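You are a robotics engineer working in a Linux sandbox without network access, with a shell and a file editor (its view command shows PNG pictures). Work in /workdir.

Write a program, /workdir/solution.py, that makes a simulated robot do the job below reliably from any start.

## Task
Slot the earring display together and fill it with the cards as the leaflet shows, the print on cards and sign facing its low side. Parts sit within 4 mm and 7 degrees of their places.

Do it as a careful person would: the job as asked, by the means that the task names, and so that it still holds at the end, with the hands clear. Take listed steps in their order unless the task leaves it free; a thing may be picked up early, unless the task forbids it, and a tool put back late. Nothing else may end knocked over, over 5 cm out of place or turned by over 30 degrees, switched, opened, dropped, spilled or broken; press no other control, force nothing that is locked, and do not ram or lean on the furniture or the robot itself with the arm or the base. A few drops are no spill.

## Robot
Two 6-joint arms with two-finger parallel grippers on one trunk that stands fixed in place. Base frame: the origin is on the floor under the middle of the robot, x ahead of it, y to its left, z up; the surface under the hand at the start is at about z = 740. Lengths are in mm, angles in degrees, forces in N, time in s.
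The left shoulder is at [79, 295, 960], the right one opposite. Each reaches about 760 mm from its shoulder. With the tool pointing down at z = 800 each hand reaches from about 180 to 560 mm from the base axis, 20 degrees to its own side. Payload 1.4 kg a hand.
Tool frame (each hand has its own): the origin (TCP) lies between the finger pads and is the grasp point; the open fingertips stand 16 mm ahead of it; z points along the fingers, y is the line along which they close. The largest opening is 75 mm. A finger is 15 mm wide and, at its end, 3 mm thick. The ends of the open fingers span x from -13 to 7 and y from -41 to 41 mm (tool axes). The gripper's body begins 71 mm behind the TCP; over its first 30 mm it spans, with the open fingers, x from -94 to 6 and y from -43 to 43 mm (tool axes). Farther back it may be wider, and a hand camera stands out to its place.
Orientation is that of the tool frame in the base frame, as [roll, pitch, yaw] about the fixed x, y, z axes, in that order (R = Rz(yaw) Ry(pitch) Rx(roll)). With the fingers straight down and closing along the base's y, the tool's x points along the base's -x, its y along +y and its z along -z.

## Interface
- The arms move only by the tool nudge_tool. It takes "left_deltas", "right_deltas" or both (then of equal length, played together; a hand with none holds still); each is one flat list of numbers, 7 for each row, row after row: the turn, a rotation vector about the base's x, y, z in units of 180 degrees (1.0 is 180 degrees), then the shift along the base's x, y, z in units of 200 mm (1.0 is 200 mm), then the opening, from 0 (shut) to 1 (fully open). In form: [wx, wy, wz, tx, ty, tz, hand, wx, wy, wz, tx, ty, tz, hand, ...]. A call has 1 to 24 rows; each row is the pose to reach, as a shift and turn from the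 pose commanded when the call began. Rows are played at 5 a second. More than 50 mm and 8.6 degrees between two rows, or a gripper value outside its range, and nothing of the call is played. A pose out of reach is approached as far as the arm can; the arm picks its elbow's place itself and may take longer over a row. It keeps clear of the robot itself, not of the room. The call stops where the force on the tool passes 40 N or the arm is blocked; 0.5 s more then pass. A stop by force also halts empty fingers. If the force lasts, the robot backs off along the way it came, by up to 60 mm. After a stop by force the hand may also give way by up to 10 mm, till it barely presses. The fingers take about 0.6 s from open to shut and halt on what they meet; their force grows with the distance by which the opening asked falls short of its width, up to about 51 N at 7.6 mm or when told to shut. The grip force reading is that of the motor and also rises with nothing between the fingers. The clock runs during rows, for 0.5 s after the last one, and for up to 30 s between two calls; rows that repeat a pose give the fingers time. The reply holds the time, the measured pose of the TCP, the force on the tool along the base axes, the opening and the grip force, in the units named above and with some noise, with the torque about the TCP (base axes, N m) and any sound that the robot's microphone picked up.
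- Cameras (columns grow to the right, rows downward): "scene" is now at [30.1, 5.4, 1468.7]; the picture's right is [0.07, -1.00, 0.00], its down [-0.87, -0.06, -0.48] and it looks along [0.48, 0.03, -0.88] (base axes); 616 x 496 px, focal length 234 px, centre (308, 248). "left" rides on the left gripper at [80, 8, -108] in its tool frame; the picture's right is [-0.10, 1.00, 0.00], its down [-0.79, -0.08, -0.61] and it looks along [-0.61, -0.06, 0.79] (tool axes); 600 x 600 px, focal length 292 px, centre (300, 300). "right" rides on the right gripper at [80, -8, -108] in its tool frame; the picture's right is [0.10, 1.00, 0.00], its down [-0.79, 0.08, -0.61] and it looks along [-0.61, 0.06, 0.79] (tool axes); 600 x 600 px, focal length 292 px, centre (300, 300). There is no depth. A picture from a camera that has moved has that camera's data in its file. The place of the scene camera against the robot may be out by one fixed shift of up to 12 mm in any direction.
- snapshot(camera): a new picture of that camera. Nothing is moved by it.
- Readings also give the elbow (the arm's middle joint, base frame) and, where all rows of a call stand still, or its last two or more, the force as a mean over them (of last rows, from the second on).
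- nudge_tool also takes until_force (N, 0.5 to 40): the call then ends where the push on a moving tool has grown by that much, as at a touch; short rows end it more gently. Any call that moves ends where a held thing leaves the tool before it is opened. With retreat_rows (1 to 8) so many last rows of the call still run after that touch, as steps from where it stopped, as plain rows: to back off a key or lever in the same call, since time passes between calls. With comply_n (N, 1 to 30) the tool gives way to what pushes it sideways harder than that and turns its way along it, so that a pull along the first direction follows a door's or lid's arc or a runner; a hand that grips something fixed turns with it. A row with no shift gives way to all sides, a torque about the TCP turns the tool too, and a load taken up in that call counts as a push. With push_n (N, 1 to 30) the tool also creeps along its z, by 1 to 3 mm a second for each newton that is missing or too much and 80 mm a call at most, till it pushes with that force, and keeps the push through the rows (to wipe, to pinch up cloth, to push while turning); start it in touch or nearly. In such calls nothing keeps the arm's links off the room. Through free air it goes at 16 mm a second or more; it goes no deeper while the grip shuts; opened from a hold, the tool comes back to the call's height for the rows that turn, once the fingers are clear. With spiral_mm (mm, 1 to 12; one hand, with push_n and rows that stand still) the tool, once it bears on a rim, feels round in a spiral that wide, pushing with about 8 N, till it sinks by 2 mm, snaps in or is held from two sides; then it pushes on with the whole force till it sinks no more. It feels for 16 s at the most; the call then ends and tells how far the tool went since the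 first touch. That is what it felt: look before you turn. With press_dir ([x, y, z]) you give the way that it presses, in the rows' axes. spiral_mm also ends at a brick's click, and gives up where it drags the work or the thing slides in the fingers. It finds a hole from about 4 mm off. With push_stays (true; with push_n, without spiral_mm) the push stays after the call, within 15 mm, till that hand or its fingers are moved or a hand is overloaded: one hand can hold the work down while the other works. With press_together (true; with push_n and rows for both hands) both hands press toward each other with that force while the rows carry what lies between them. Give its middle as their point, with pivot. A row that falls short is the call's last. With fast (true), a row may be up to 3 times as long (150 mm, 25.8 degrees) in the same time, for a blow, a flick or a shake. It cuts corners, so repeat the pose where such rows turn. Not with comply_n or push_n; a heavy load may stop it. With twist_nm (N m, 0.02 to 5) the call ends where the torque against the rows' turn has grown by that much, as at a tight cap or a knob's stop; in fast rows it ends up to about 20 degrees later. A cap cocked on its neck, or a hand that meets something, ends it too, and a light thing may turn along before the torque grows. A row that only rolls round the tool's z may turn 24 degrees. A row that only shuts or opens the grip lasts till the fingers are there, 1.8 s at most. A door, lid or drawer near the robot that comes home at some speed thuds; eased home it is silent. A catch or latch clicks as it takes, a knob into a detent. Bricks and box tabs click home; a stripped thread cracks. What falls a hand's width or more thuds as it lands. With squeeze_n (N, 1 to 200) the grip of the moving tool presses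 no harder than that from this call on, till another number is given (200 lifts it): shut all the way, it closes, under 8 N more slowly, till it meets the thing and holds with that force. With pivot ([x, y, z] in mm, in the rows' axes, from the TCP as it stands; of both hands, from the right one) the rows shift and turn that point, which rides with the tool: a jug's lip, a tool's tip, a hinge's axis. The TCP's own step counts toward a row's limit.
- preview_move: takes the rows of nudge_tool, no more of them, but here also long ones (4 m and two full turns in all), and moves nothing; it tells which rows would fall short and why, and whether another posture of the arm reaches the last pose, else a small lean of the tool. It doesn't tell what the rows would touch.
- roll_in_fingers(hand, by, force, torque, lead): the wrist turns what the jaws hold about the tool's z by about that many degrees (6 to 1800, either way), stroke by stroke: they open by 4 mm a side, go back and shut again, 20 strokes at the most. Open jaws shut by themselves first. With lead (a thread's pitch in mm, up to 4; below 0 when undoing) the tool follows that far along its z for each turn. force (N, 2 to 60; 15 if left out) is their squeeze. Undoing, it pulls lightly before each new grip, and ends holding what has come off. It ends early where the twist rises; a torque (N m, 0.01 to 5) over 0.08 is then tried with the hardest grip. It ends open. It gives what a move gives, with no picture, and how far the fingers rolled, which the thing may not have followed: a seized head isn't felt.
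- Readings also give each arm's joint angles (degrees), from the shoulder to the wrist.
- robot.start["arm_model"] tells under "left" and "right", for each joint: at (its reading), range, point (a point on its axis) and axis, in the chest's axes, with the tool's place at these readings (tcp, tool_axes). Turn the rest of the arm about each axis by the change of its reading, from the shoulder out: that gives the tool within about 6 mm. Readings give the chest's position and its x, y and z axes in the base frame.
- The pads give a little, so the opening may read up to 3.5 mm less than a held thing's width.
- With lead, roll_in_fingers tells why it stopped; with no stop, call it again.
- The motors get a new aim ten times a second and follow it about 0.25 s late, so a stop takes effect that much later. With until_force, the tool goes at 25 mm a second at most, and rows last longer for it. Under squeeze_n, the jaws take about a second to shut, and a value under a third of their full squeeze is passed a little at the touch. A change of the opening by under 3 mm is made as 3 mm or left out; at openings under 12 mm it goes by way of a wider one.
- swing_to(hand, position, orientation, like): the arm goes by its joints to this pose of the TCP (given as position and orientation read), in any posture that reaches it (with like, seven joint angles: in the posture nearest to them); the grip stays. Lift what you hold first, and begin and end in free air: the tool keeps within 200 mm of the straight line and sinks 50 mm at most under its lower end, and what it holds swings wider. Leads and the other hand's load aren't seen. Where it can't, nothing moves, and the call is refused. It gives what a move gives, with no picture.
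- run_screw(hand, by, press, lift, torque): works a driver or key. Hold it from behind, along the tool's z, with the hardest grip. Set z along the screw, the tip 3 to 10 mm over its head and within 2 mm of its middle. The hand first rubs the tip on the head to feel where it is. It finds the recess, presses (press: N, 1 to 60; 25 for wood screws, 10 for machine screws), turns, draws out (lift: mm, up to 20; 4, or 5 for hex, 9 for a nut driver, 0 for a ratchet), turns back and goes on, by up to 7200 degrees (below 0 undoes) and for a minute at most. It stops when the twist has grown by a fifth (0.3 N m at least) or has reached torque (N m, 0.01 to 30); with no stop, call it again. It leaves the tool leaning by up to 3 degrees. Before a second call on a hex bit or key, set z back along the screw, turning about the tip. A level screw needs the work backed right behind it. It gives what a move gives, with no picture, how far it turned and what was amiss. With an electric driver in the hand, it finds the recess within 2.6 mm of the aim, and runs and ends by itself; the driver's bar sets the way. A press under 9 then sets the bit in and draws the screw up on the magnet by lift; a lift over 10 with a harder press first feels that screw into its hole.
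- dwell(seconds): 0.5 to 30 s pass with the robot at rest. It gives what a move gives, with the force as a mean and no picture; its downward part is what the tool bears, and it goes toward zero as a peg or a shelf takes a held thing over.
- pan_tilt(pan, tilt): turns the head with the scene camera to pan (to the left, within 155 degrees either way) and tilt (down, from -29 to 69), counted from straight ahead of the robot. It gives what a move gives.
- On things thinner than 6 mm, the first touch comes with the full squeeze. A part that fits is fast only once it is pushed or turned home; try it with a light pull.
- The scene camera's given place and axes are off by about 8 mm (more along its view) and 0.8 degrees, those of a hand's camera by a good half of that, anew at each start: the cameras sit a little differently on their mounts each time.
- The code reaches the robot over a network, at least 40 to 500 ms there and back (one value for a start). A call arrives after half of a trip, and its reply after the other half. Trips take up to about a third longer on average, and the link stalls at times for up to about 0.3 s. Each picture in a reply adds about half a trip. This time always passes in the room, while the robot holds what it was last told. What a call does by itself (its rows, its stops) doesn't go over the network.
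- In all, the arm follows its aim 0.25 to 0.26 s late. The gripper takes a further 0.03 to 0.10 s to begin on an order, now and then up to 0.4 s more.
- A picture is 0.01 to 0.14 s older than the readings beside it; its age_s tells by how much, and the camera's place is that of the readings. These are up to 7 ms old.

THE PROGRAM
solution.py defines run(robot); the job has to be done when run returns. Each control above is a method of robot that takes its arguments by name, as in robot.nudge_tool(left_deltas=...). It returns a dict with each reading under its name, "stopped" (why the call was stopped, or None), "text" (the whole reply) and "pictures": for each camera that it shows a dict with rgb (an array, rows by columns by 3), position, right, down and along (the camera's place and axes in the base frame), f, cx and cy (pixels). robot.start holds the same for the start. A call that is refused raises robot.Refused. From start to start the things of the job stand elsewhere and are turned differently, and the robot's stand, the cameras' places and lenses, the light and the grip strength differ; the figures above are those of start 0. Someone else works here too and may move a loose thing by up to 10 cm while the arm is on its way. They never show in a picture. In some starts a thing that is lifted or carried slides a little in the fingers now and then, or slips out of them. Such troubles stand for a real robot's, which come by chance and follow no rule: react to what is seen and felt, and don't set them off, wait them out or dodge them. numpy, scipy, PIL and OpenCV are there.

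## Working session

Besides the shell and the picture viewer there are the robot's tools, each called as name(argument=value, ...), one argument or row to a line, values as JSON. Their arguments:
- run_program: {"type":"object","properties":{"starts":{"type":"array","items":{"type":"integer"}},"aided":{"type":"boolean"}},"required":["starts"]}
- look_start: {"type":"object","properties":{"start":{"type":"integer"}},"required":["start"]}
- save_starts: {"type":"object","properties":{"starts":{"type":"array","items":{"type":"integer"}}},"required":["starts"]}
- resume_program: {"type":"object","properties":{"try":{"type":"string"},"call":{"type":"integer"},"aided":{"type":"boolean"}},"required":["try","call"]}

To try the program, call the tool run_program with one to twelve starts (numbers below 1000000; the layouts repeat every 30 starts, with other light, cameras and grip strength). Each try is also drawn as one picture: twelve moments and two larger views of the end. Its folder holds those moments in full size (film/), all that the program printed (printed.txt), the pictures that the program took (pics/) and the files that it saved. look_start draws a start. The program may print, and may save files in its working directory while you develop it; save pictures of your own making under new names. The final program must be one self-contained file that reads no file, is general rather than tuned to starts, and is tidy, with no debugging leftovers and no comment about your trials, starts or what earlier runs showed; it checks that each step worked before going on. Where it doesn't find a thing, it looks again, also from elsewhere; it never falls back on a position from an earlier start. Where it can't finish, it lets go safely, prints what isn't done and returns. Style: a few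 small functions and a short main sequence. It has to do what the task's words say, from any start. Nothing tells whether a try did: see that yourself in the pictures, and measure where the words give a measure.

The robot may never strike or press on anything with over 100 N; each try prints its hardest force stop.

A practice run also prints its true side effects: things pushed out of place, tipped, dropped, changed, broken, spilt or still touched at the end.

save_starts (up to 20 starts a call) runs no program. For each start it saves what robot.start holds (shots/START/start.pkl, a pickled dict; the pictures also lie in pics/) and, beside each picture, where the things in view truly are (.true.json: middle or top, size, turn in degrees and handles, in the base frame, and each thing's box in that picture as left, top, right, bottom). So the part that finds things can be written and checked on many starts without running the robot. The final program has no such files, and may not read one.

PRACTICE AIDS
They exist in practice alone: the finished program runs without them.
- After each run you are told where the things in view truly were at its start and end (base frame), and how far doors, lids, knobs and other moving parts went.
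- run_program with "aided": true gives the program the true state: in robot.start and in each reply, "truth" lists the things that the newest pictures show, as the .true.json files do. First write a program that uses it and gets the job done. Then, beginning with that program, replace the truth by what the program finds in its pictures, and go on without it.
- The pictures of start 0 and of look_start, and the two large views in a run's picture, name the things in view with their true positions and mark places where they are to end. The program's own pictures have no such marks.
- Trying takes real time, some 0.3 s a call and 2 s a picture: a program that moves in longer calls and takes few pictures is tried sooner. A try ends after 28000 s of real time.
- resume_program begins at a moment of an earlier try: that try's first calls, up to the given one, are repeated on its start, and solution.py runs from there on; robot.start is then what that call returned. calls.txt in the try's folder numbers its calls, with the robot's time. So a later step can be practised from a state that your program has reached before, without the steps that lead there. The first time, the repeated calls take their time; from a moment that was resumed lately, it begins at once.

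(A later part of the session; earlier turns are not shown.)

```bash
cd /workdir && cat src/p1*.py src/p2*.py
```

```text
"""Slots the earring display together and fills it with its cards.

Every thing is a shape whose place is held in one Kalman filter, together with the errors of the
arms and cameras. Each picture corrects the filter where the shapes' edges are found in it.
Lengths are in mm, angles in degrees.
"""
import itertools
from collections import namedtuple

import cv2
import numpy as np
from numpy.linalg import inv, norm
from scipy.optimize import linear_sum_assignment

RAD = np.pi / 180


class Trouble(Exception):
    """A step that could not be done."""


# ---------------------------------------------------------------- geometry

def pose(x=0.0, y=0.0, z=0.0, rx=0.0, ry=0.0, rz=0.0):
    """4 x 4 pose from a shift and a rotation vector."""
    M = np.eye(4)
    M[:3, :3] = cv2.Rodrigues(np.array([rx, ry, rz], float) * RAD)[0]
    M[:3, 3] = x, y, z
    return M


def unpose(M):
    return np.r_[M[:3, 3], cv2.Rodrigues(M[:3, :3])[0].ravel() / RAD]


def heading(M):
    return np.arctan2(M[1, 0], M[0, 0]) / RAD


def raised(M, height):
    return pose(z=height) @ M


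def level(M):
    """The pose without its lean."""
    return pose(*M[:3, 3], rz=heading(M))


def moved(M, points):
    return points @ M[:3, :3].T + M[:3, 3]


def unit(v):
    return v / np.maximum(norm(v, axis=-1, keepdims=True), 1e-9)


def adjoint(M):
    """Takes a small move in the axes of M to the same move in the axes of its parent."""
    A = np.zeros((6, 6))
    A[:3, :3] = A[3:, 3:] = M[:3, :3]
    A[:3, 3:] = np.cross(M[:3, 3], M[:3, :3].T).T * RAD
    return A


FACES = [(0, 1, 3, 2), (4, 6, 7, 5), (0, 4, 5, 1), (2, 3, 7, 6), (0, 2, 6, 4), (1, 5, 7, 3)]
NOTHING = np.zeros((0, 8, 3))


def block(xs, ys, zs):
    """A solid is the array of its eight corners."""
    return np.array(list(itertools.product(xs, ys, zs)), float)


def taper(low, high):
    """The solid between two rectangles (xs, ys, z)."""
    return np.array([(r[0][i], r[1][j], r[2]) for i in (0, 1) for j in (0, 1) for r in (low, high)], float)


def planes(solids):
    faces = solids[:, FACES]
    middle = faces.mean(2)
    normal = unit(np.cross(faces[:, :, 2] - faces[:, :, 0], faces[:, :, 3] - faces[:, :, 1]))
    normal *= np.sign((normal * (middle - solids.mean(1)[:, None])).sum(2))[..., None]
    return normal, (normal * middle).sum(2)


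def gap(these, those, enough=40.0):
    """A lower bound of the least distance between two sets of solids, below 0 where they overlap."""
    apart = np.maximum(these.min(1)[:, None] - those.max(1), those.min(1) - these.max(1)[:, None]).max(2)
    i, j = np.nonzero(apart < enough)
    best = apart[i, j]
    for solids, k, corners in ((these, i, those[j]), (those, j, these[i])):
        used, k = np.unique(k, return_inverse=True)
        normal, offset = planes(solids[used])
        best = np.maximum(best, ((normal[k] @ corners.transpose(0, 2, 1)).min(2) - offset[k]).max(1))
    return best.min(initial=enough)


def hidden(eye, points, solids):
    """Which points the solids hide from the eye."""
    normal, offset = planes(solids)
    room = (offset - 0.12 - normal @ eye)[..., None]
    rate = normal @ (points - eye).T + 1e-9
    enter = np.where(rate < 0, room / rate, 0).max(1, initial=0)
    leave = np.where(rate > 0, room / rate, 1).min(1, initial=1)
    return (enter < leave).any(0)


# ---------------------------------------------------------------- shapes

class Shape:
    """Solids, and points on their edges with the edge's direction and its two faces' normals and widths."""

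    def __init__(self, solids, edges):
        self.solids = np.array(solids)
        rows = []
        for number, (a, b, first, second, widths) in enumerate(edges):
            a, b = np.array(a, float), np.array(b, float)
            count = int(np.clip(norm(b - a) / 3, 1, 50))
            rows += [np.r_[a + (b - a) * (k + 0.5) / count, unit(b - a), first, second, widths, number]
                     for k in range(count)]
        rows = np.array(rows)
        self.points, self.along = rows[:, :3], rows[:, 3:6]
        self.normals, self.widths, self.edge = rows[:, 6:12].reshape(-1, 2, 3), rows[:, 12:14], rows[:, 14].astype(int)


def board(xs, tops, thickness, bottom=0.0):
    """A board standing in the x-z plane, whose top steps from each x to the next."""
    ys = (-thickness / 2, thickness / 2)
    steps = list(zip(xs, xs[1:], tops))
    outline = np.array([(xs[0], 0, bottom)] + [(x, 0, top) for a, b, top in steps for x in (a, b)] + [(xs[-1], 0, bottom)], float)
    runs = np.roll(outline, -1, 0) - outline
    outward = unit(np.cross(runs, (0, 1, 0)))
    edges = []
    for k, (a, run) in enumerate(zip(outline, runs)):
        for y in ys:
            edges.append((a + (0, y, 0), a + run + (0, y, 0), (0, np.sign(y), 0), outward[k], (15, thickness)))
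        if run @ outward[k - 1] < 0:
            edges.append((a + (0, ys[0], 0), a + (0, ys[1], 0), outward[k - 1], outward[k], (norm(runs[k - 1]), norm(run))))
    shape = Shape([block((a, b), ys, (bottom, top)) for a, b, top in steps], edges)
    shape.size = np.array([xs[-1] - xs[0], thickness, max(tops)])
    return shape


def slab(length, thickness, height, bottom=0.0):
    return board((-length / 2, length / 2), (height,), thickness, bottom)


def jaws(opening):
    """The fingers' solids in the tool frame."""
    tip, knee, root = ((-6.5, 5.5), (0, 2.8), 16), ((-30, 5.5), (0, 7.5), -11), ((-94, 6), (0, 27), -55)
    finger = np.array([taper(knee, tip), taper(root, knee)]) + (0, opening / 2, 0)
    return np.concatenate([finger, finger * (1, -1, 1)])


def fingers(opening):
    """The fingers, with the outline that their own camera sees."""
    outer = np.array([(5.1, 3.1, 14), (5.3, 7.5, -11.2), (5.6, 18.5, -38)]) + (0, opening / 2, 0)
    inner = np.array([(-7.7, 0.1, 14), (-18.7, 0.2, 2.2), (-46.4, 1.85, -30)]) + (0, opening / 2, 0)
    edges = []
    for side, k in itertools.product((-1, 1), (0, 1)):
        edges.append((*outer[k:k + 2] * (1, side, 1), (1, 0, 0), (0, side, 0), (9, 9)))
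        edges.append((*inner[k:k + 2] * (1, side, 1), (0, -side, 0), (-1, 0, 0), (40, 9)))
    return Shape(jaws(opening), edges)


BASE = slab(232, 160, 22, 2)
SIDE = board((-70, -61.3, -42.7, -30, -17.3, 1.3, 14, 26.7, 45.3, 54, 60.2, 63.8, 70),
             (36, 29, 36, 66, 59, 66, 96, 89, 96, 176, 162, 176), 6)
RAIL = slab(228, 18, 18)
CARD = slab(42, 1.5, 58)
SIGN = slab(216, 3, 44)
CARD_HOLDER = slab(194, 156, 16)
SIDE_HOLDER = slab(232, 144, 18.3)


# ---------------------------------------------------------------- what is believed of places

class Belief:
    """Kalman filter over the errors of all places."""

    def __init__(self):
        self.x, self.P = np.zeros(0), np.zeros((0, 0))

    def add(self, sigma):
        index = np.arange(len(sigma)) + len(self.x)
        self.x, self.P = np.pad(self.x, (0, len(sigma))), np.pad(self.P, (0, len(sigma)))
        self.fade(index, 0, sigma)
        return index

    def fade(self, index, keep, sigma):
        """Keep a share of what is known of these errors, and add new doubt."""
        keep = keep * np.ones(len(index))
        self.x[index] *= keep
        self.P[index] *= keep[:, None]
        self.P[:, index] *= keep
        self.P[index, index] += np.square(sigma)

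    def between(self, a, b):
        """The pose of b as seen from a, and how it changes with the errors (in the axes of b)."""
        (A, Ja), (B, Jb) = a.place(), b.place()
        return inv(A) @ B, adjoint(inv(B)) @ (Jb - Ja)

    def spread(self, a, b):
        H = self.between(a, b)[1]
        return H @ self.P @ H.T

    def observe(self, a, b, seen, information, pull=0.0):
        """Take in that b was seen at this pose from a."""
        before = self.x.copy()
        for _ in range(3):
            now, H = self.between(a, b)
            gain = self.P @ H.T @ inv(information @ H @ self.P @ H.T + np.eye(6))
            self.x = before + gain @ (pull + information @ (unpose(inv(now) @ seen) + H @ (self.x - before)))
        self.P = self.P - gain @ information @ H @ self.P
        self.P = (self.P + self.P.T) / 2


class Frame:
    """A place, known roughly against its parent."""

    def __init__(self, belief, parent, local, sigma):
        self.belief, self.parent, self.local = belief, parent, local
        self.index = belief.add(sigma)

    def put(self, parent, local, sigma):
        self.parent, self.local = parent, local
        self.belief.fade(self.index, 0, sigma)

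    def doubt(self, sigma):
        self.belief.fade(self.index, 1, sigma)

    @property
    def seat(self):
        return self.local @ pose(*self.belief.x[self.index])

    @property
    def pose(self):
        return self.parent.pose @ self.seat if self.parent else self.seat

    def place(self):
        M, J = self.parent.place() if self.parent else (np.eye(4), np.zeros((6, len(self.belief.x))))
        M = M @ self.seat
        J[:, self.index] = adjoint(M)
        return M, J


class Thing(Frame):
    def __init__(self, name, shape, colour, parent, local, sigma):
        super().__init__(parent.belief, parent, local, sigma)
        self.name, self.shape, self.colour = name, shape, colour

    @property
    def solids(self):
        return moved(self.pose, self.shape.solids)

    @property
    def bearer(self):
        """The lowest of the things that it stands on, or itself."""
        return self.parent.bearer if isinstance(self.parent, Thing) else self


# ---------------------------------------------------------------- the arms' build

LINKS = np.array([(0, 0, 0), (20, 0, 0), (0, 0, 264), (-60, 0, 245), (0, 0, 74), (0, 0, 0)], float)
AXES = np.array([(0, 0, 1), (0, 1, 0), (0, 1, 0), (0, 1, 0), (-1, 0, 0), (0, 0, 1)], float)
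TOOL = pose(44, 0, 166.3)
LOWEST, HIGHEST = np.array([(-120, -80, 28, -87, -87, -117), (120, 115, 168, 87, 87, 117)], float)
MASSES = ((1, 1.2, (0, 0, 130)), (2, 1.0, (-50, 0, 140)), (3, 0.4, (0, 0, 60)), (5, 0.8, (8, 0, 70)))
PALM = np.array([block((-94, 6), (-47, 47), (-92, -55)), block((-78, -10), (-34, 34), (-205, -92)),
                 block((-10, 102), (-22, 22), (-140, -98))])
FOREARM = np.array([block((-100, 20), (-40, 40), (-30, 285))])
WRIST = np.array([block((-40, 40), (-42, 42), (-30, 110))])


def chain(shoulder, q):
    """The poses of the six joints and of the tool."""
    poses = [shoulder]
    for link, axis, angle in zip(LINKS, AXES, q):
        poses.append(poses[-1] @ pose(*link, *(axis * angle)))
    return poses[1:] + [poses[-1] @ TOOL]


def angles(shoulder, tool):
    """The joint angles for a tool pose; out of reach, the elbow's goes on below its limit."""
    wrist = inv(shoulder) @ tool @ inv(TOOL)
    turn = np.arctan2(wrist[1, 3], wrist[0, 3]) / RAD
    wrist = pose(rz=-turn) @ wrist
    pitch, lean = np.arctan2(wrist[0, 2], wrist[2, 2]) % (2 * np.pi), np.arcsin(np.clip(wrist[1, 2], -1, 1))
    out, up = wrist[0, 3] - LINKS[1, 0] - LINKS[4, 2] * np.sin(pitch), wrist[2, 3] - LINKS[4, 2] * np.cos(pitch)
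    upper, lower, reach = LINKS[2, 2], norm(LINKS[3]), np.hypot(out, up)
    bend = np.arccos(np.clip((reach ** 2 - upper ** 2 - lower ** 2) / (2 * upper * lower), -1, 1))
    lift = np.arctan2(out, up) - np.arctan2(lower * np.sin(bend), upper + lower * np.cos(bend))
    bend += np.arctan2(-LINKS[3, 0], LINKS[3, 2]) - max(reach - upper - lower, 0) * RAD
    roll = np.arctan2(wrist[1, 0], wrist[1, 1])
    return np.r_[turn, np.array([lift, bend, pitch - lift - bend, lean, roll]) / RAD]


def weight_torques(poses):
    torque = np.zeros(6)
    for joint, mass, centre in MASSES:
        for k in range(joint + 1):
            lever, axis = moved(poses[joint], np.array(centre)) - poses[k][:3, 3], poses[k][:3, :3] @ AXES[k]
            torque[k] += mass * 0.0098 * (lever[0] * axis[1] - lever[1] * axis[0])
    return torque


def pose_read(reply, name):
    roll, pitch, yaw = reply[name + "_orientation"]
    return pose(*reply[name + "_position"], rz=yaw) @ pose(ry=pitch) @ pose(rx=roll)


def camera_read(picture):
    M = np.eye(4)
    M[:3] = np.c_[picture["right"], picture["down"], picture["along"], picture["position"]]
    return pose(*unpose(M))


class Linkage:
    """An arm as a place: where its tool truly is, given the joint readings."""
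    OFFSET = (0.7, 1.0, 1.0, 2.5, 2.2, 2.5)
    SAG = (0.01, 0.1, 0.15, 0.6, 1.0, 0.5)
    SLACK = np.array([0.1, 0.1, 0.12, 0.2, 0.25, 0.25])

    def __init__(self, belief, name, start):
        self.belief, self.name = belief, name
        self.shoulder = pose(60, 300 if name == "left" else -300, 960)
        self.root = Frame(belief, None, self.shoulder, (12, 10, 6, 0.4, 0.6, 0.1))
        self.offset, self.sag, self.slack = belief.add(self.OFFSET), belief.add(self.SAG), belief.add(self.SLACK)
        self.mount = inv(pose_read(start, name)) @ camera_read(start["pictures"][name])
        self.camera = Frame(belief, self, self.mount, (4, 4, 6, 0.3, 0.3, 0.3))
        self.fingers = Thing("fingers", None, "black", self, np.eye(4), np.full(6, 0.03))
        self.q = np.zeros(6)
        self.read(pose_read(start, name), start[name + "_gripper_width"])

    def read(self, tool, opening=None):
        q = angles(self.shoulder, tool)
        keep = np.exp(-abs(q - self.q) / 6)
        self.belief.fade(self.slack, keep, self.SLACK * np.sqrt(1 - keep ** 2))
        self.q, self.torque = q, weight_torques(chain(self.shoulder, q))
        if opening is not None:
            self.opening, self.fingers.shape = opening, fingers(opening)

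    def error(self, torque):
        x = self.belief.x
        return x[self.offset] + x[self.slack] + x[self.sag] * torque

    @property
    def true_q(self):
        return self.q + self.error(self.torque)

    @property
    def pose(self):
        return chain(self.root.pose, self.true_q)[-1]

    def place(self):
        root, J = self.root.place()
        poses = chain(root, self.true_q)
        twists = np.array([adjoint(M)[:, 3:] @ axis for M, axis in zip(poses, AXES)]).T
        J[:, self.offset] = J[:, self.slack] = twists
        J[:, self.sag] = twists * self.torque
        return poses[-1], J

    def joints(self, tool):
        return angles(self.root.pose, tool)

    def tool(self, q):
        return chain(self.root.pose, q)[-1]

    def leeway(self, q):
        """How far these true joint angles are from the limits."""
        q = q - self.belief.x[self.offset]
        return min(((q - LOWEST) * (1, 1, 0.6, 1, 1, 1)).min(), (HIGHEST - q).min())

    def body(self, q, hand):
        """The solids of the arm at these true joint angles: the hand's, two of the palm, the camera, the links."""
        poses = chain(self.root.pose, q)
        return np.concatenate([moved(poses[6], hand), moved(poses[6], PALM), moved(poses[3], WRIST), moved(poses[2], FOREARM)])
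```

```bash
cd /workdir && cat src/p3*.py
```

```text
# ---------------------------------------------------------------- finding edges in pictures

# log(red / green), log(blue / green), and how far from these a colour may be
COLOURS = {"wood": (0.25, -0.42, 0.25), "walnut": (0.25, -0.22, 0.25), "white": (0.08, -0.13, 0.18),
           "red": (1.0, -0.15, 0.55), "yellow": (0.22, -1.1, 0.5), "green": (-0.42, -0.65, 0.4),
           "blue": (-0.05, 0.15, 0.3), "black": (0.06, -0.1, 0.3), "table": (-0.12, -0.10, 0.16)}


def likeness(rgb, colour):
    """From 0 to 1: how well pixels go with a colour, whatever the shade."""
    red, blue, room = COLOURS[colour]
    logs = np.log(np.maximum(rgb, 0) + 6)
    off = ((logs[..., 0] - logs[..., 1] - red) ** 2 + (logs[..., 2] - logs[..., 1] - blue) ** 2) / room ** 2
    like = 1 / (1 + off ** 2)
    if colour in ("black", "white"):
        bright = np.clip((rgb[..., 1] - 55) / 30, 0, 1)
        like *= bright if colour == "white" else 1 - bright
    return like


class Lens:
    def __init__(self, f=292.0, cx=300.0, cy=300.0):
        self.f, self.centre = f, np.array([cx, cy]) - 0.5

    def project(self, points):
        return points[..., :2] / np.maximum(points[..., 2:], 1) * self.f + self.centre


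class View(Lens):
    """A picture with its camera."""

    def __init__(self, picture, camera):
        super().__init__(picture["f"], picture["cx"], picture["cy"])
        self.camera, self.rgb = camera, cv2.GaussianBlur(picture["rgb"].astype(np.float32), (0, 0), 0.5)

    def at(self, pixels):
        pixels = pixels.astype(np.float32)
        return cv2.remap(self.rgb, pixels[..., 0], pixels[..., 1], cv2.INTER_LINEAR, borderMode=cv2.BORDER_REPLICATE)


class Outline:
    """The edge points of a shape that a view shows, and how a small move of the shape shifts them."""

    def __init__(self, view, shape, seen, solids):
        R, eye = seen[:3, :3], inv(seen)[:3, 3]
        points = moved(seen, shape.points)
        pixels = view.project(points)
        facing = ((eye - shape.points)[:, None] * shape.normals).sum(2) > 0
        rays = points / np.maximum(points[:, 2:], 1)
        line = np.cross(rays, shape.along @ R.T)
        line /= np.maximum(norm(line[:, :2], axis=1, keepdims=True), 1e-6)
        rate = line @ R * view.f / np.maximum(points[:, 2:], 1)
        faces = -(rate[:, None] * shape.normals[:, ::-1]).sum(2) * shape.widths
        outward = -np.sign(np.where(facing[:, 0], faces[:, 0], faces[:, 1]))[:, None]
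        crease = facing.all(1)
        keep = (facing.any(1) & (points[:, 2] > 30) & (pixels > 4).all(1) & (pixels < 2 * view.centre - 4).all(1)
                & ~(crease & (abs(faces).min(1) < 2.5)) & (norm(np.cross(unit(points), shape.along @ R.T), axis=1) > 0.15))
        if len(solids) and keep.any():
            keep[keep] = ~hidden(eye, shape.points[keep], solids)
        self.pixels, self.across, self.crease = pixels[keep], (line[:, :2] * outward)[keep], crease[keep]
        self.points, rate = shape.points[keep], (rate * outward)[keep]
        self.rates = np.c_[rate, np.cross(self.points, rate) * RAD]
        self.edge = shape.edge[keep]
        self.mates = np.bincount(self.edge, minlength=1)[self.edge]
        self.share = self.mates ** -0.5 / max((self.mates ** -0.5).sum(), 1e-9)

    def information(self, found=1.0):
        weight = found / (0.16 + 0.05 * self.mates)
        return weight, self.rates.T @ (self.rates * weight[:, None])

    def search(self, view, colour, reach):
        """For each point, the offsets and merits of the likeliest edges across it."""
        steps = np.arange(-reach - 3, reach + 3.1, 0.5)
        pixels = self.pixels[:, None] + steps[:, None] * self.across[:, None]
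        along = (self.across[:, ::-1] * (-1, 1))[:, None]
        rgb = (view.at(pixels - along) + view.at(pixels) + view.at(pixels + along)) / 3
        slope = norm(rgb[:, 6:-4] - rgb[:, 4:-6], axis=2)
        like = likeness(rgb, colour)
        inner, outer = np.maximum(like[:, 2:-10], like[:, :-12]), like[:, 10:-2]
        left, peak, right = slope[:, :-2], slope[:, 1:-1], slope[:, 2:]
        inner, outer = inner[:, :peak.shape[1]], outer[:, :peak.shape[1]]
        contrast = (peak / (rgb[:, 6:-6].mean(2) + 30)) ** 2
        merit = contrast / (contrast + 0.07 ** 2) * ((peak > left) & (peak >= right))
        merit *= 0.1 + 0.9 * inner * np.where(self.crease[:, None], outer, 1 - 0.3 * outer)
        offsets = steps[6:-6] + 0.25 * (left - right) / np.minimum(left - 2 * peak + right, -1e-6)
        best = np.argsort(-merit, axis=1)[:, :2 + int(reach // 8)]
        return np.take_along_axis(offsets, best, 1), np.take_along_axis(merit, best, 1)


def align(outline, offsets, merits, root, prior, reach):
    """The moves (as root @ z, z near prior) that lay most of an outline on found edges, the best first."""
    A = outline.rates @ root
    blur = max(reach / 8, 0.6)

    def agreement(z, width):
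        return merits / (1 + ((offsets - (z @ A.T)[..., None]) / width) ** 2) ** 2

    def worth(z, width):
        return 60 * agreement(z, width).max(2) @ outline.share - 0.5 * ((z - prior) ** 2).sum(1)

    z = np.zeros((1, 6))
    if reach > 3:
        tried = prior + 1.3 * np.random.default_rng(0).normal(size=(int(40 * reach), 6))
        z = np.r_[z, tried[np.argsort(-worth(tried, 2 * blur))[:int(6 + reach ** 2 / 40)]]]
    for width in np.geomspace(1.3 * blur + 0.4, 1, 10):
        found = agreement(z, width)
        target = (found ** 2 * offsets).sum(2) / ((found ** 2).sum(2) + 1e-12)
        weight = outline.information()[0] * found.max(2) / width ** 2
        z = np.linalg.solve(A.T @ (weight[..., None] * A) + np.eye(6), ((weight * target) @ A + prior)[..., None])[..., 0]
    found, chosen = agreement(z, 1.5).max(2), []
    for k in np.argsort(-worth(z, 1)):
        if len(chosen) < 1 + reach // 12 and all(abs(A @ (z[k] - z[other])).max() > 3 for other in chosen):
            chosen.append(k)
    return [(z[k], found[k], target[k]) for k in chosen]


Match = namedtuple("Match", "quality surprise seen information pull")


def match(view, thing, solids, loose=0.0):
    """The best place for a thing's outline near where it is believed to be, or None if it is not in view."""
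    root = np.linalg.cholesky(thing.belief.spread(view.camera, thing) + np.diag(np.square(loose) + np.full(6, 1e-6)))

    def refine(seen, total, limit):
        outline = Outline(view, thing.shape, seen, solids)
        if len(outline.pixels) >= 6:
            reach = np.clip(np.ceil(3 * norm(outline.rates @ root, axis=1).max() + 1), 3, limit)
            for z, found, target in align(outline, *outline.search(view, thing.colour, reach), root, -total, reach):
                if limit > 3:
                    yield from refine(seen @ pose(*(root @ z)), total + z, 20 if reach > 40 else 6 if reach > 6 else 3)
                else:
                    weight, information = outline.information(found)
                    yield Match(found @ outline.share, (total + z) @ (total + z), seen, information, outline.rates.T @ (weight * target))
    matches = refine(thing.belief.between(view.camera, thing)[0], np.zeros(6), 100)
    return max(matches, key=lambda m: 120 * m.quality - m.surprise, default=None)


def fit(view, thing, solids, least=0.3, loose=None):
    """Correct the belief by a thing's outline, and give the share of it that was found.

    Where that is poor, the thing may have shifted by about loose.
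    """
    solids = moved(inv(thing.pose), solids)
    best = match(view, thing, solids)
    if best is None:
        return None
    if loose is not None and (best.quality < 0.6 or best.surprise > 25):
        wider = match(view, thing, solids, loose)
        if wider and wider.quality > 0.45 and 120 * (wider.quality - best.quality) - wider.surprise + best.surprise > 16:
            thing.doubt(loose)
            best = wider
    if best.quality < least or best.surprise > 50:
        return 0.0
    thing.belief.observe(view.camera, thing, best.seen, best.information, best.pull)
    return best.quality


# ---------------------------------------------------------------- finding things on the table

TABLE_Z = 740.0
CELL = 3.0
CORNER = np.array([90.0, -750.0])
CELLS = np.dstack(np.mgrid[:300, :500]) * CELL + CORNER


def cell_of(points):
    index = np.clip(np.round((points[..., :2] - CORNER) / CELL).astype(int), 0, np.array(CELLS.shape[:2]) - 1)
    return index[..., 0], index[..., 1]


def grown(mask, size):
    cells = 2 * int(abs(size) / CELL) + 1
    disc = cv2.getStructuringElement(cv2.MORPH_ELLIPSE, (cells, cells))
    return (cv2.dilate if size > 0 else cv2.erode)(mask.astype(np.float32), disc)


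def from_above(view, height, solids):
    """The picture laid on a level over the table, and the cells that the solids leave in sight."""
    world = inv(view.camera.pose)
    points = moved(world, np.dstack([CELLS, np.full(CELLS.shape[:2], TABLE_Z + height)]))
    pixels = view.project(points).astype(np.float32)
    sight = np.ones(view.rgb.shape[:2], np.uint8)
    for corners in moved(world, solids):
        if corners[:, 2].min() > 5:
            cv2.fillConvexPoly(sight, cv2.convexHull(view.project(corners).round().astype(np.int32)), 0)
    sight = cv2.remap(sight, pixels[..., 0], pixels[..., 1], cv2.INTER_NEAREST)
    return view.at(pixels), (sight > 0) & (points[..., 2] > 50)


def bare(rgb, sight):
    """The cells that show the bare table, and the table's usual brightness."""
    logs = np.log(cv2.blur(rgb, (2, 2)) + 6)
    looks = logs - logs[..., 1:2] * (1, 0, 1)
    weight = sight * likeness(rgb, "table") * (norm(CELLS - (430, 0), axis=2) < 400)
    usual = np.median(looks[weight >= 0.6 * weight.max()], 0)
    return (abs(looks - usual) < (0.07, 0.45, 0.1)).all(2), np.exp(usual[1]) - 6


def candidates(view, thing, solids, count=5):
    """The likeliest places on the table of a block of this thing's size and colour."""
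    length, width, height = thing.shape.size
    rgb, sight = from_above(view, height, solids)
    table, brightness = bare(rgb, sight)
    shade = rgb[..., 1] / brightness
    like = likeness(rgb, thing.colour) * np.clip((0.9 - shade if thing.colour == "walnut" else shade - 0.45) / 0.25, 0, 1)
    signed = (np.where(table, -1, like) * sight).astype(np.float32)
    reach = int(np.hypot(length, width) / 2 / CELL) + 8
    offsets = np.dstack(np.mgrid[-reach:reach + 1, -reach:reach + 1]) * CELL
    yaws, scores = np.arange(0, 180, 3), []
    for yaw in yaws:
        outside = (abs(offsets @ pose(rz=yaw)[:2, :2]) - (length / 2, width / 2)).max(2)
        inside, ring = (outside < -1) & (outside > -30), (outside > 4) & (outside < 16)
        kernel = (inside / inside.sum() - ring / ring.sum()).astype(np.float32)
        scores.append(cv2.filter2D(signed, -1, kernel, borderType=cv2.BORDER_CONSTANT))
    best, turn, places = np.max(scores, 0), np.argmax(scores, 0), []
    for _ in range(count):
        at = np.unravel_index(best.argmax(), best.shape)
        if best[at] > 0.5:
            places.append((best[at], pose(*CELLS[at], rz=yaws[turn[at]])))
        best[norm(CELLS - CELLS[at], axis=2) < 0.5 * width + 15] = 0
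    return places


def lay_of_land(view, known):
    """Where the table is free to lay things on, and how high unknown things may stand on it and beside it."""
    rgb, sight = from_above(view, 0, known)
    free = np.maximum(grown(grown(bare(rgb, sight)[0], -4), 4), grown(~sight & (abs(CELLS[..., 1]) < 650), 7))
    labels, stats = cv2.connectedComponentsWithStats(grown(grown(free, 13), -13).astype(np.uint8))[1:3]
    free = labels == 1 + stats[1:, cv2.CC_STAT_AREA].argmax()
    eye = view.camera.pose[:3, 3]
    standing, heights = ~free, np.zeros(free.shape)
    for height in range(20, 301, 20):
        heights[standing] = height
        standing = standing & ~free[cell_of(eye[:2] + (CELLS - eye[:2]) / (1 - height / (eye[2] - TABLE_Z)))]
    broad = grown(grown(free, -25), 25) > 0
    front = np.percentile(CELLS[broad.argmax(0), 0, 0][broad.any(0)], 50)
    middle = CELLS[..., 1][broad & (CELLS[..., 0] < front + 150)]
    beside = np.maximum(middle.min() - CELLS[..., 1], CELLS[..., 1] - middle.max())
    heights = np.where(beside > -50, np.minimum(heights, np.clip(1.5 * beside - 50, 30, 220)), heights)
    heights = np.minimum(heights, np.maximum(0.5 * CELLS[..., 0], 200))
    heights[CELLS[..., 0] < front + 45] = 0
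    return free, TABLE_Z + grown(heights, 7)
```

```bash
cd /workdir && cat src/p4*.py src/p5*.py src/p6*.py
```

```text
# ---------------------------------------------------------------- moving an arm

class Stopped(Trouble):
    """A move that the robot ended early."""


class Arm(Linkage):
    """Moves are given as true joint angles; the aim leads each joint by what its friction holds back."""
    FRICTION = np.array([0.08, 0.6, 0.25, 0.2, 0.15, 0.17])
    STIFFNESS = np.array([80, 80, 80, 10, 10, 10]) * RAD

    def __init__(self, robot, belief, name):
        super().__init__(belief, name, robot.start)
        self.robot, self.held, self.asked, self.claim = robot, None, 75.0, NOTHING
        self.aim, self.bias = self.q.copy(), np.zeros(6)
        self.rest = np.array([55 * np.sign(self.shoulder[1, 3]), -8, 98, 72, 0, 0])

    @property
    def hand(self):
        """The solids that ride on the tool."""
        solids = jaws(self.opening)
        return np.concatenate([solids, moved(self.held.seat, self.held.shape.solids)]) if self.held else solids

    @property
    def solids(self):
        return self.body(self.true_q, self.hand)

    def play(self, aims):
        for first in range(0, len(aims), 24):
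            start, rows = chain(self.shoulder, self.aim)[-1], []
            for self.aim in np.clip(aims[first:first + 24], LOWEST - (0, 0, 7, 0, 0, 0), HIGHEST):
                tool = chain(self.shoulder, self.aim)[-1]
                rows += [*unpose(tool @ inv(start))[3:] / 180, *(tool - start)[:3, 3] / 200, self.asked / 75]
            reply = self.robot.nudge_tool(**{self.name + "_deltas": [float(v) for v in rows]})
            self.read(pose_read(reply, self.name), reply[self.name + "_gripper_width"])
            self.force = np.array(reply[self.name + "_force"])
            if reply["stopped"]:
                self.aim = self.q + self.bias
                raise Stopped(f"the {self.name} arm was stopped: {reply['stopped']}")

    def steps(self, a, b, size):
        """Joint angles from a to b, so close that no part of the hand goes much farther than size between two."""
        turn = abs(b - a)[[0, 4, 5]].sum() + abs((b - a)[1:4].sum())
        count = int(max(norm((b - a) * (9, 8, 6, 5, 4, 3)) / size, turn / 8)) + 1
        return [a + (b - a) * (k + 1) / count for k in range(count)]

    def aim_for(self, q):
        return q - self.error(weight_torques(chain(self.shoulder, q))) + self.bias

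    def learn(self, short):
        """Lead the joints by what they fell short, as far as that shows at the tool."""
        poses = chain(self.shoulder, self.q)
        effect = np.array([adjoint(inv(poses[-1]) @ M)[:, 3:] @ axis for M, axis in zip(poses, AXES)]) * (1, 1, 1, 3, 3, 3)
        self.bias += np.linalg.solve(effect @ effect.T + 4 * np.eye(6), effect @ effect.T @ short)

    def follow(self, way, pace=27.0):
        """Go through these true joint angles in free air."""
        aims, last, lead = [], self.aim, np.clip(self.aim - self.q - self.bias, -self.FRICTION, self.FRICTION)
        for before, q in zip([self.true_q] + way, way):
            lead = np.clip(lead + 3 * (q - before), -self.FRICTION, self.FRICTION)
            aim = self.aim_for(q) + lead
            aims += self.steps(last, aim, pace)
            last = aim
        if len(aims) > 2:
            aims.insert(-1, (aims[-2] + 2 * aims[-1]) / 3)
        self.play(aims + [last])
        self.learn(0.5 * (way[-1] - self.true_q))

    def alight(self, tool):
        """Come down to a tool pose with every joint arriving from a fixed side, so that its friction repeats."""
        goal = self.joints(tool)
        down = goal - self.joints(raised(tool, 6))
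        sense = np.where(down < -0.02, -1, 1)
        aim = self.aim_for(goal) + sense * self.FRICTION
        back = aim - down - sense * (2 * self.FRICTION + 0.25)
        self.play(self.steps(self.aim, back, 16) + [back, aim - down, aim - down / 2, aim, aim])
        self.learn(0.85 * (goal - self.true_q))

    def hover(self, goal, grip, tolerance):
        """Bring what the tool has or will have in a grip to a pose, from which it can sink straight down."""
        for _ in range(5):
            self.alight(goal @ grip)
            if (abs(unpose(inv(goal) @ self.pose @ inv(grip))) < tolerance).all():
                return

    def pull(self, tool):
        """Move the aim on by what the tool lacks of a pose, however far it trails."""
        aim = self.aim + self.joints(tool) - self.true_q
        self.play(self.steps(self.aim, aim, 12))

    def press(self, point, force):
        """Press straight down on a point, with a force."""
        poses = chain(self.root.pose, self.true_q)
        torque = np.array([np.cross(point - M[:3, 3], (0, 0, -force)) @ M[:3, :3] @ axis for M, axis in zip(poses, AXES)])
        lead = torque / 1000 / self.STIFFNESS
        aim = self.q + self.bias + lead + np.clip(lead, -self.FRICTION, self.FRICTION)
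        self.play(self.steps(self.aim, aim, 12) + [aim])
        self.belief.fade(self.slack, 1, self.SLACK / 2)

    def relax(self):
        """Stop pressing on whatever the hand touches."""
        self.play(self.steps(self.aim, self.q + self.bias, 12))

    def grip(self, opening):
        self.asked = opening
        self.play([self.aim] * 3)


# ---------------------------------------------------------------- the work place

PLATE = np.array([block((-75, 160), (-420, 420), (865, 895))])
FREE = 18.0
# how far a thing may shift at a touch: on the table, in the fingers, and in a slot
LYING = np.array([1, 1, 0.003, 0.001, 0.001, 0.4])
PINCHED = np.array([0.6, 0.1, 0.6, 0.2, 0.8, 0.15])
SLOTTED = {SIDE: np.array([0.2, 0.15, 0.3, 0.9, 0.2, 0.1]), RAIL: np.array([0.6, 0.2, 0.5, 0.6, 0.25, 0.1]),
           CARD: np.array([0.3, 0.2, 0.3, 1.5, 0.3, 0.4]), SIGN: np.array([0.6, 0.3, 0.3, 1.0, 0.15, 0.15])}


class Bench:
    """The robot, the things that it has found, and the ways between them."""

    def __init__(self, robot):
        self.robot, self.belief, self.random = robot, Belief(), np.random.default_rng(0)
        self.table = Frame(self.belief, None, pose(z=TABLE_Z), (0, 0, 2, 0.1, 0.1, 0))
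        self.arms = self.left, self.right = [Arm(robot, self.belief, name) for name in ("left", "right")]
        self.head = Frame(self.belief, None, np.eye(4), (7, 7, 11, 0.6, 0.6, 0.6))
        self.things, self.free, self.heights = [], None, np.full(CELLS.shape[:2], TABLE_Z)
        self.margin = 40.0
        for arm in self.arms:
            self.belief.observe(self.table, arm, inv(self.table.pose) @ arm.pose, np.diag([0.06, 0.06, 0.06, 0, 0, 0]))
            fit(View(robot.start["pictures"][arm.name], arm.camera), arm.fingers, NOTHING)

    def other(self, arm):
        return self.right if arm is self.left else self.left

    def solids(self, *without):
        standing = [t.solids for t in self.things if t not in without and t.parent not in self.arms]
        return np.concatenate([PLATE] + standing)

    def clearance(self, arm, without=(), extra=NOTHING, alone=False):
        """A function that tells how far the arm, at some joint angles with some hand, is from everything."""
        fixed = np.concatenate([self.solids(*without), extra])
        other = np.concatenate([self.other(arm).solids, self.other(arm).claim])

        def clear(q, hand):
            body = arm.body(q, hand)
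            points = np.concatenate([body.reshape(-1, 3), body.mean(1)])
            least = min(gap(body, fixed, 50), (points[:, 2] - self.heights[cell_of(points)]).min())
            return least if alone else min(least, gap(body, other, 75) - 25)
        return clear

    # ---- looking

    def view(self, arm=None):
        """A new picture from a hand or from the head."""
        name = arm.name if arm else "scene"
        picture = self.robot.snapshot(camera=name)["pictures"][name]
        if arm:
            arm.read(camera_read(picture) @ inv(arm.mount))
        else:
            self.head.local = camera_read(picture)
        return View(picture, arm.camera if arm else self.head)

    def screens(self, camera, *without):
        bodies = [a.solids[:-3] if a.camera is camera else a.solids for a in self.arms]
        return np.concatenate([self.solids(*without)] + bodies)

    def slack(self, thing):
        return LYING if thing.parent is self.table else PINCHED if thing.parent in self.arms else SLOTTED.get(thing.shape, LYING)

    def touch(self, bearer, hard=1.0):
        """Allow for a thing, and all that stands on it, having shifted a little."""
        for thing in self.things:
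            if thing.bearer is bearer:
                self.belief.fade(thing.index, 1 if thing is bearer else 0.9, self.slack(thing) * (hard if thing is bearer else 1))

    def look(self, view):
        """Fit all things in a picture, the surest and plainest first; gives the share of each that was found."""
        def plain(thing):
            outline = Outline(view, thing.shape, inv(view.camera.pose) @ thing.pose, NOTHING)
            return thing.parent is self.table, len(outline.pixels) * thing.shape.size[1] * (3 if thing.shape is BASE else 1)
        for arm in self.arms:
            if view.camera is arm.camera and arm.opening > 25 and not arm.held:
                fit(view, arm.fingers, NOTHING, 0.6)
        for thing in self.things:
            if thing.parent is self.table:
                thing.doubt(LYING * (0.2 if thing.shape is BASE else 0.5))
        return {thing: fit(view, thing, self.screens(view.camera), loose=4 * self.slack(thing))
                for thing in sorted(self.things, key=plain, reverse=True) if thing.colour}

    def haze(self, camera, thing, anchors, solids):
        """How unsure a thing would be against the anchors after a picture from this camera pose."""
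        def information(t):
            own = Outline(Lens(), t.shape, inv(camera) @ t.pose, moved(inv(t.pose), solids)).information(0.6)[1]
            back = adjoint(inv(t.pose) @ thing.pose)
            return back.T @ own @ back
        loose = inv(sum(map(information, anchors)) + np.diag([0.3, 0.3, 0.3, 3, 3, 3])) if anchors else np.zeros((6, 6))
        seen = information(thing)
        return inv(inv(np.eye(6) + seen @ loose) @ seen + 0.1 * np.eye(6)).diagonal()

    def viewpoints(self, arm, middle, count):
        """Random joint angles from which the hand's camera sees a point, clear of everything."""
        clear, hand, found = self.clearance(arm), arm.hand, []
        least = (-180, 15, 170, -30, -28, 14) if self.margin == FREE else (-180, 30, 270, -30, -28, 14)
        for turn, slope, far, roll, across, up in self.random.uniform(least, (180, 75, 380, 30, 28, 36), (3000, 6)):
            sight = pose(*middle, rz=turn) @ pose(ry=90 + slope) @ pose(z=-far, rz=90 + roll)
            q = arm.joints(sight @ pose(rx=-up) @ pose(ry=across) @ inv(arm.camera.seat))
            if arm.leeway(q) > 4 and clear(q, hand) > self.margin + 5:
                found.append(q)
                if len(found) == count:
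                    break
        return found

    def watch(self, arm, thing, anchors=(), elsewhere=False):
        """Take the hand's camera to where it sees a thing well, unless it does already."""
        middle, weights = thing.solids.mean((0, 1)), (1, 1, 1, 0.3, 1, 1)
        solids, now = np.concatenate([self.solids(), self.other(arm).solids]), arm.true_q

        def cost(q):
            screens = np.concatenate([solids, arm.body(q, arm.hand)[:-3]])
            way = norm(q - now)
            haze = np.sqrt(self.haze(arm.tool(q) @ arm.camera.seat, thing, anchors, screens) @ weights)
            return haze * (1 + way / 500) * (3 if elsewhere and way < 35 else 1) * (0.7 if way == 0 else 1)
        options = self.viewpoints(arm, middle, 40) + [now] * (not elsewhere)
        for q in sorted(options, key=cost)[:6]:
            way = [] if q is now else self.route(arm, q)
            if way is not None:
                return self.go(arm, way)
        raise Trouble(f"no way to look at the {thing.name}")

    # ---- moving

    def wander(self, arm, q, towards):
        """Joint angles a random step on: up and in towards the shoulder, or part of the way to others."""
        if self.random.random() < 0.5:
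            return q + (towards - q) * self.random.uniform(0, 0.7, 6) + self.random.normal((0, -5, 0, 0, 0, 0), 7)
        tool = arm.tool(q)
        inward = unit((arm.shoulder - tool)[:3, 3] * (1, 1, 0)) * self.random.uniform(-0.1, 1.2)
        return arm.joints(pose(*self.random.uniform(15, 130) * (inward + self.random.normal((0, 0, 1), 0.2))) @ tool)

    def route(self, arm, goal):
        """Joint angles that lead the arm to a goal clear of everything, by a wide margin if it can; or None."""
        clear, hand = self.clearance(arm), arm.hand
        ends = [(arm.tool(q), clear(q, hand)) for q in (arm.true_q, goal)]

        def passable(q):
            here = arm.tool(q)[:3, 3]
            need = min(margin, *(max(room - 3, min(room - 0.5, 3)) + 0.15 * norm(here - tool[:3, 3]) for tool, room in ends))
            return clear(q, hand) >= need

        def joined(a, b):
            dense = arm.steps(a, b, 16)[::-1]
            return all(map(passable, dense[0::4] + dense[2::4] + dense[1::2]))

        def shortened(way):
            far = next((k for k in range(len(way) - 1, 1, -1) if joined(way[0], way[k])), 1)
            return way[far:] if far == len(way) - 1 else [way[far]] + shortened(way[far:])
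        for margin, tries in ((max(self.margin, 32), 150), (self.margin, 900)):
            if joined(arm.true_q, goal):
                return [goal]
            trees = [[arm.true_q]], [[goal]]
            for k in range(tries):
                own, other = trees[k % 2], trees[1 - k % 2]
                branch = own[self.random.integers(len(own))]
                q = self.wander(arm, branch[-1], other[0][0])
                if arm.leeway(q) > 2 and joined(branch[-1], q):
                    own.append(branch + [q])
                    near = min(other, key=lambda b: norm(b[-1] - q))
                    if joined(q, near[-1]):
                        return shortened(near + own[-1][::-1] if k % 2 else own[-1] + near[::-1])
        return None

    def go(self, arm, way):
        if way:
            arm.follow([q for q in way for _ in range(2)][:-1])

    def travel(self, arm, goal, then=()):
        """Go to a goal; the other arm makes way if it would be too near there or at the joint angles that follow."""
        other = self.other(arm)
        crowded = any(gap(arm.body(q, arm.hand), other.solids, 70) < 25 + FREE for q in [goal, *then])
        way = None if crowded else self.route(arm, goal)
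        if way is None and norm(other.true_q - other.rest) > 10:
            self.go(other, self.route(other, other.rest))
            way = self.route(arm, goal)
        if way is None:
            raise Trouble(f"no free way for the {arm.name} arm")
        self.go(arm, way)

    def park(self):
        for arm in self.arms:
            if norm(arm.true_q - arm.rest) > 10:
                self.travel(arm, arm.rest)

    def way_out(self, arm, clear, tool, hand, rise=0.0):
        """Joint angles from a tool pose, first risen upright, out to free air; and the least room on that way."""
        inward = unit((arm.shoulder - tool)[:3, 3] * (1, 1, 0))
        best = None, -99.0
        for direction in unit(np.array([(0, 0, 1), (0, 0, 1) - tool[:3, 2], 0.45 * inward + (0, 0, 1)])):
            way, least = [], 99.0
            for length in range(0, 150, 8):
                way.append(arm.joints(pose(*direction * length) @ raised(tool, rise)))
                room = clear(way[-1], hand)
                least = min(least, arm.leeway(way[-1]), room + max(4 - length / 4, 0))
                if least <= best[1] or least < 0:
                    break
                if room > FREE - length / 16 and length >= 16:
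                    best = way, least
                    break
            if best[1] > 5:
                break
        return best


# ---------------------------------------------------------------- finding the parts

ROUGH = (6, 6, 0.1, 0.02, 0.02, 2.5)
CARD_COLOURS = ("red", "yellow", "green")
SPOTS = [(190, 0), (190, 270), (190, -270), (400, 0), (400, 400), (400, -400), (620, 200), (620, -200)]


class Survey(Bench):
    """Finds the kit at the start, and again whatever has been moved."""

    def __init__(self, robot):
        super().__init__(robot)

        def loose(name, shape, colour, yaw):
            return Thing(name, shape, colour, self.table, pose(rz=yaw), np.zeros(6))
        self.base = loose("base", BASE, "walnut", -90)
        self.stand = loose("holder of the sides", SIDE_HOLDER, "wood", 0)
        self.holder = loose("card holder", CARD_HOLDER, "wood", -90)
        self.rails = [loose("rail", RAIL, "wood", 90) for _ in range(3)]
        slotted = (0.3, 0.2, 0.1, 0.7, 0.1, 0.2)
        self.sides = [Thing("side", SIDE, "white", self.stand, pose(0, y, 6), slotted) for y in (0, -52)]
        self.sign = Thing("sign", SIGN, "blue", self.stand, pose(0, 52, 6, rz=180), slotted)
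        self.cards = [Thing("card", CARD, None, self.holder, pose(x, y, 6), (0.4, 0.3, 0.3, 2.5, 0.3, 0.6))
                      for y in (54.6, -3.4, -61.4) for x in (-66, 0, 66)]
        self.seats = {}

    def lying(self, place):
        """A pose laid flat on the table, as seen from the table."""
        place = inv(self.table.pose) @ place
        return pose(*place[:2, 3], rz=heading(place))

    def group(self, thing):
        """A thing and all that stands on it."""
        return [thing] + [t for t in self.sides + self.rails + self.cards + [self.sign] if t.bearer is thing is not t]

    def locate(self, view, thing):
        """Search a whole picture for a thing that lies on the table."""
        group, belief, former = self.group(thing), self.belief, (thing.parent, thing.seat)
        solids, trials = self.screens(view.camera, *group), []

        def trial(place):
            thing.put(self.table, place, 40 * LYING)
            belief.observe(view.camera, thing, belief.between(view.camera, thing)[0], np.diag([0.06, 0.06, 0, 0, 0, 0.2]))
            return fit(view, thing, np.concatenate([solids] + [t.solids for t in group])) or 0
        before = belief.x.copy(), belief.P.copy()
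        for score, place in candidates(view, thing, solids):
            place = place if place[:2, 0] @ former[1][:2, 0] > 0 else place @ pose(rz=180)
            if gap(moved(self.table.pose @ place, thing.shape.solids), self.solids(*group)) > -6:
                trials.append((trial(place) + score / 2, place))
                belief.x, belief.P = before[0].copy(), before[1].copy()
        merit, place = max(trials, key=lambda t: t[0], default=(0, None))
        if merit < 1.1:
            thing.put(*former, ROUGH)
            return False
        self.things += [t for t in group if t not in self.things]
        trial(place)
        thing.doubt(3 * LYING)
        return True

    def overview(self, pan):
        self.park()
        self.robot.pan_tilt(pan=pan, tilt=60)
        self.head.doubt((1, 1, 1, 0.1, 0.1, 0.1))
        return self.view()

    def search(self, thing):
        """Look for a thing from the head, and then from the hands all over the table."""
        if any(self.locate(self.overview(pan), thing) for pan in (0, 20, -20)):
            return
        for x, y in SPOTS:
            arm, dummy = self.arms[y < 0], Thing("table", RAIL, None, self.table, pose(x, y, rz=90), [0] * 6)
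            self.watch(arm, dummy)
            view = self.view(arm)
            self.look(view)
            if self.locate(view, thing):
                return
        raise Trouble(f"the {thing.name} is nowhere to be seen")

    def confirm(self, arm, thing):
        """Is a thing on the table still where it was? If not, find it."""
        thing.doubt(2 * LYING)
        view = self.view(arm)
        if (self.look(view)[thing] or 0) > 0.4:
            return True
        if not self.locate(view, thing):
            self.search(thing)
        return False

    def tints(self, view):
        """For each card, how much of each colour the picture shows on its upper part."""
        eye, solids, tints = view.camera.pose[:3, 3], self.screens(view.camera, *self.cards), []
        for card in self.cards:
            points = moved(card.pose, np.mgrid[-15:16:5, :1, 42:55:4].reshape(3, -1).T)
            pixels = view.project(moved(inv(view.camera.pose), points))
            others = np.concatenate([solids] + [c.solids for c in self.cards if c is not card])
            seen = ~hidden(eye, points, others) & (abs(pixels - view.centre) < view.centre).all(1)
            area = abs(unit(eye - points) @ card.pose[:3, 1]) * (view.f / norm(eye - points, axis=1)) ** 2
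            tints.append([likeness(view.at(pixels[None])[0], colour) @ (seen * area) for colour in CARD_COLOURS])
        return np.array(tints)

    def survey(self):
        overview = self.overview(0)
        for thing in (self.base, self.stand, self.holder):
            if not self.locate(overview, thing):
                self.search(thing)
        missing = [rail for rail in self.rails if not self.locate(overview, rail)]
        self.free, self.heights = lay_of_land(overview, self.solids()[1:])
        tints = self.tints(overview)
        for arm, holder in zip(self.arms, (self.holder, self.stand)):
            for thing in (holder, self.base, holder, self.base):
                self.watch(arm, thing, elsewhere=True)
                view = self.view(arm)
                self.look(view)
                tints += self.tints(view)
            self.park()
        for card, column in zip(self.cards, linear_sum_assignment(np.repeat(-unit(tints), 3, 1))[1]):
            card.colour = CARD_COLOURS[column // 3]
            card.name = card.colour + " card"
        self.margin = FREE
        for rail in missing:
            self.search(rail)
        self.free, self.heights = lay_of_land(self.overview(0), self.solids()[1:])
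```

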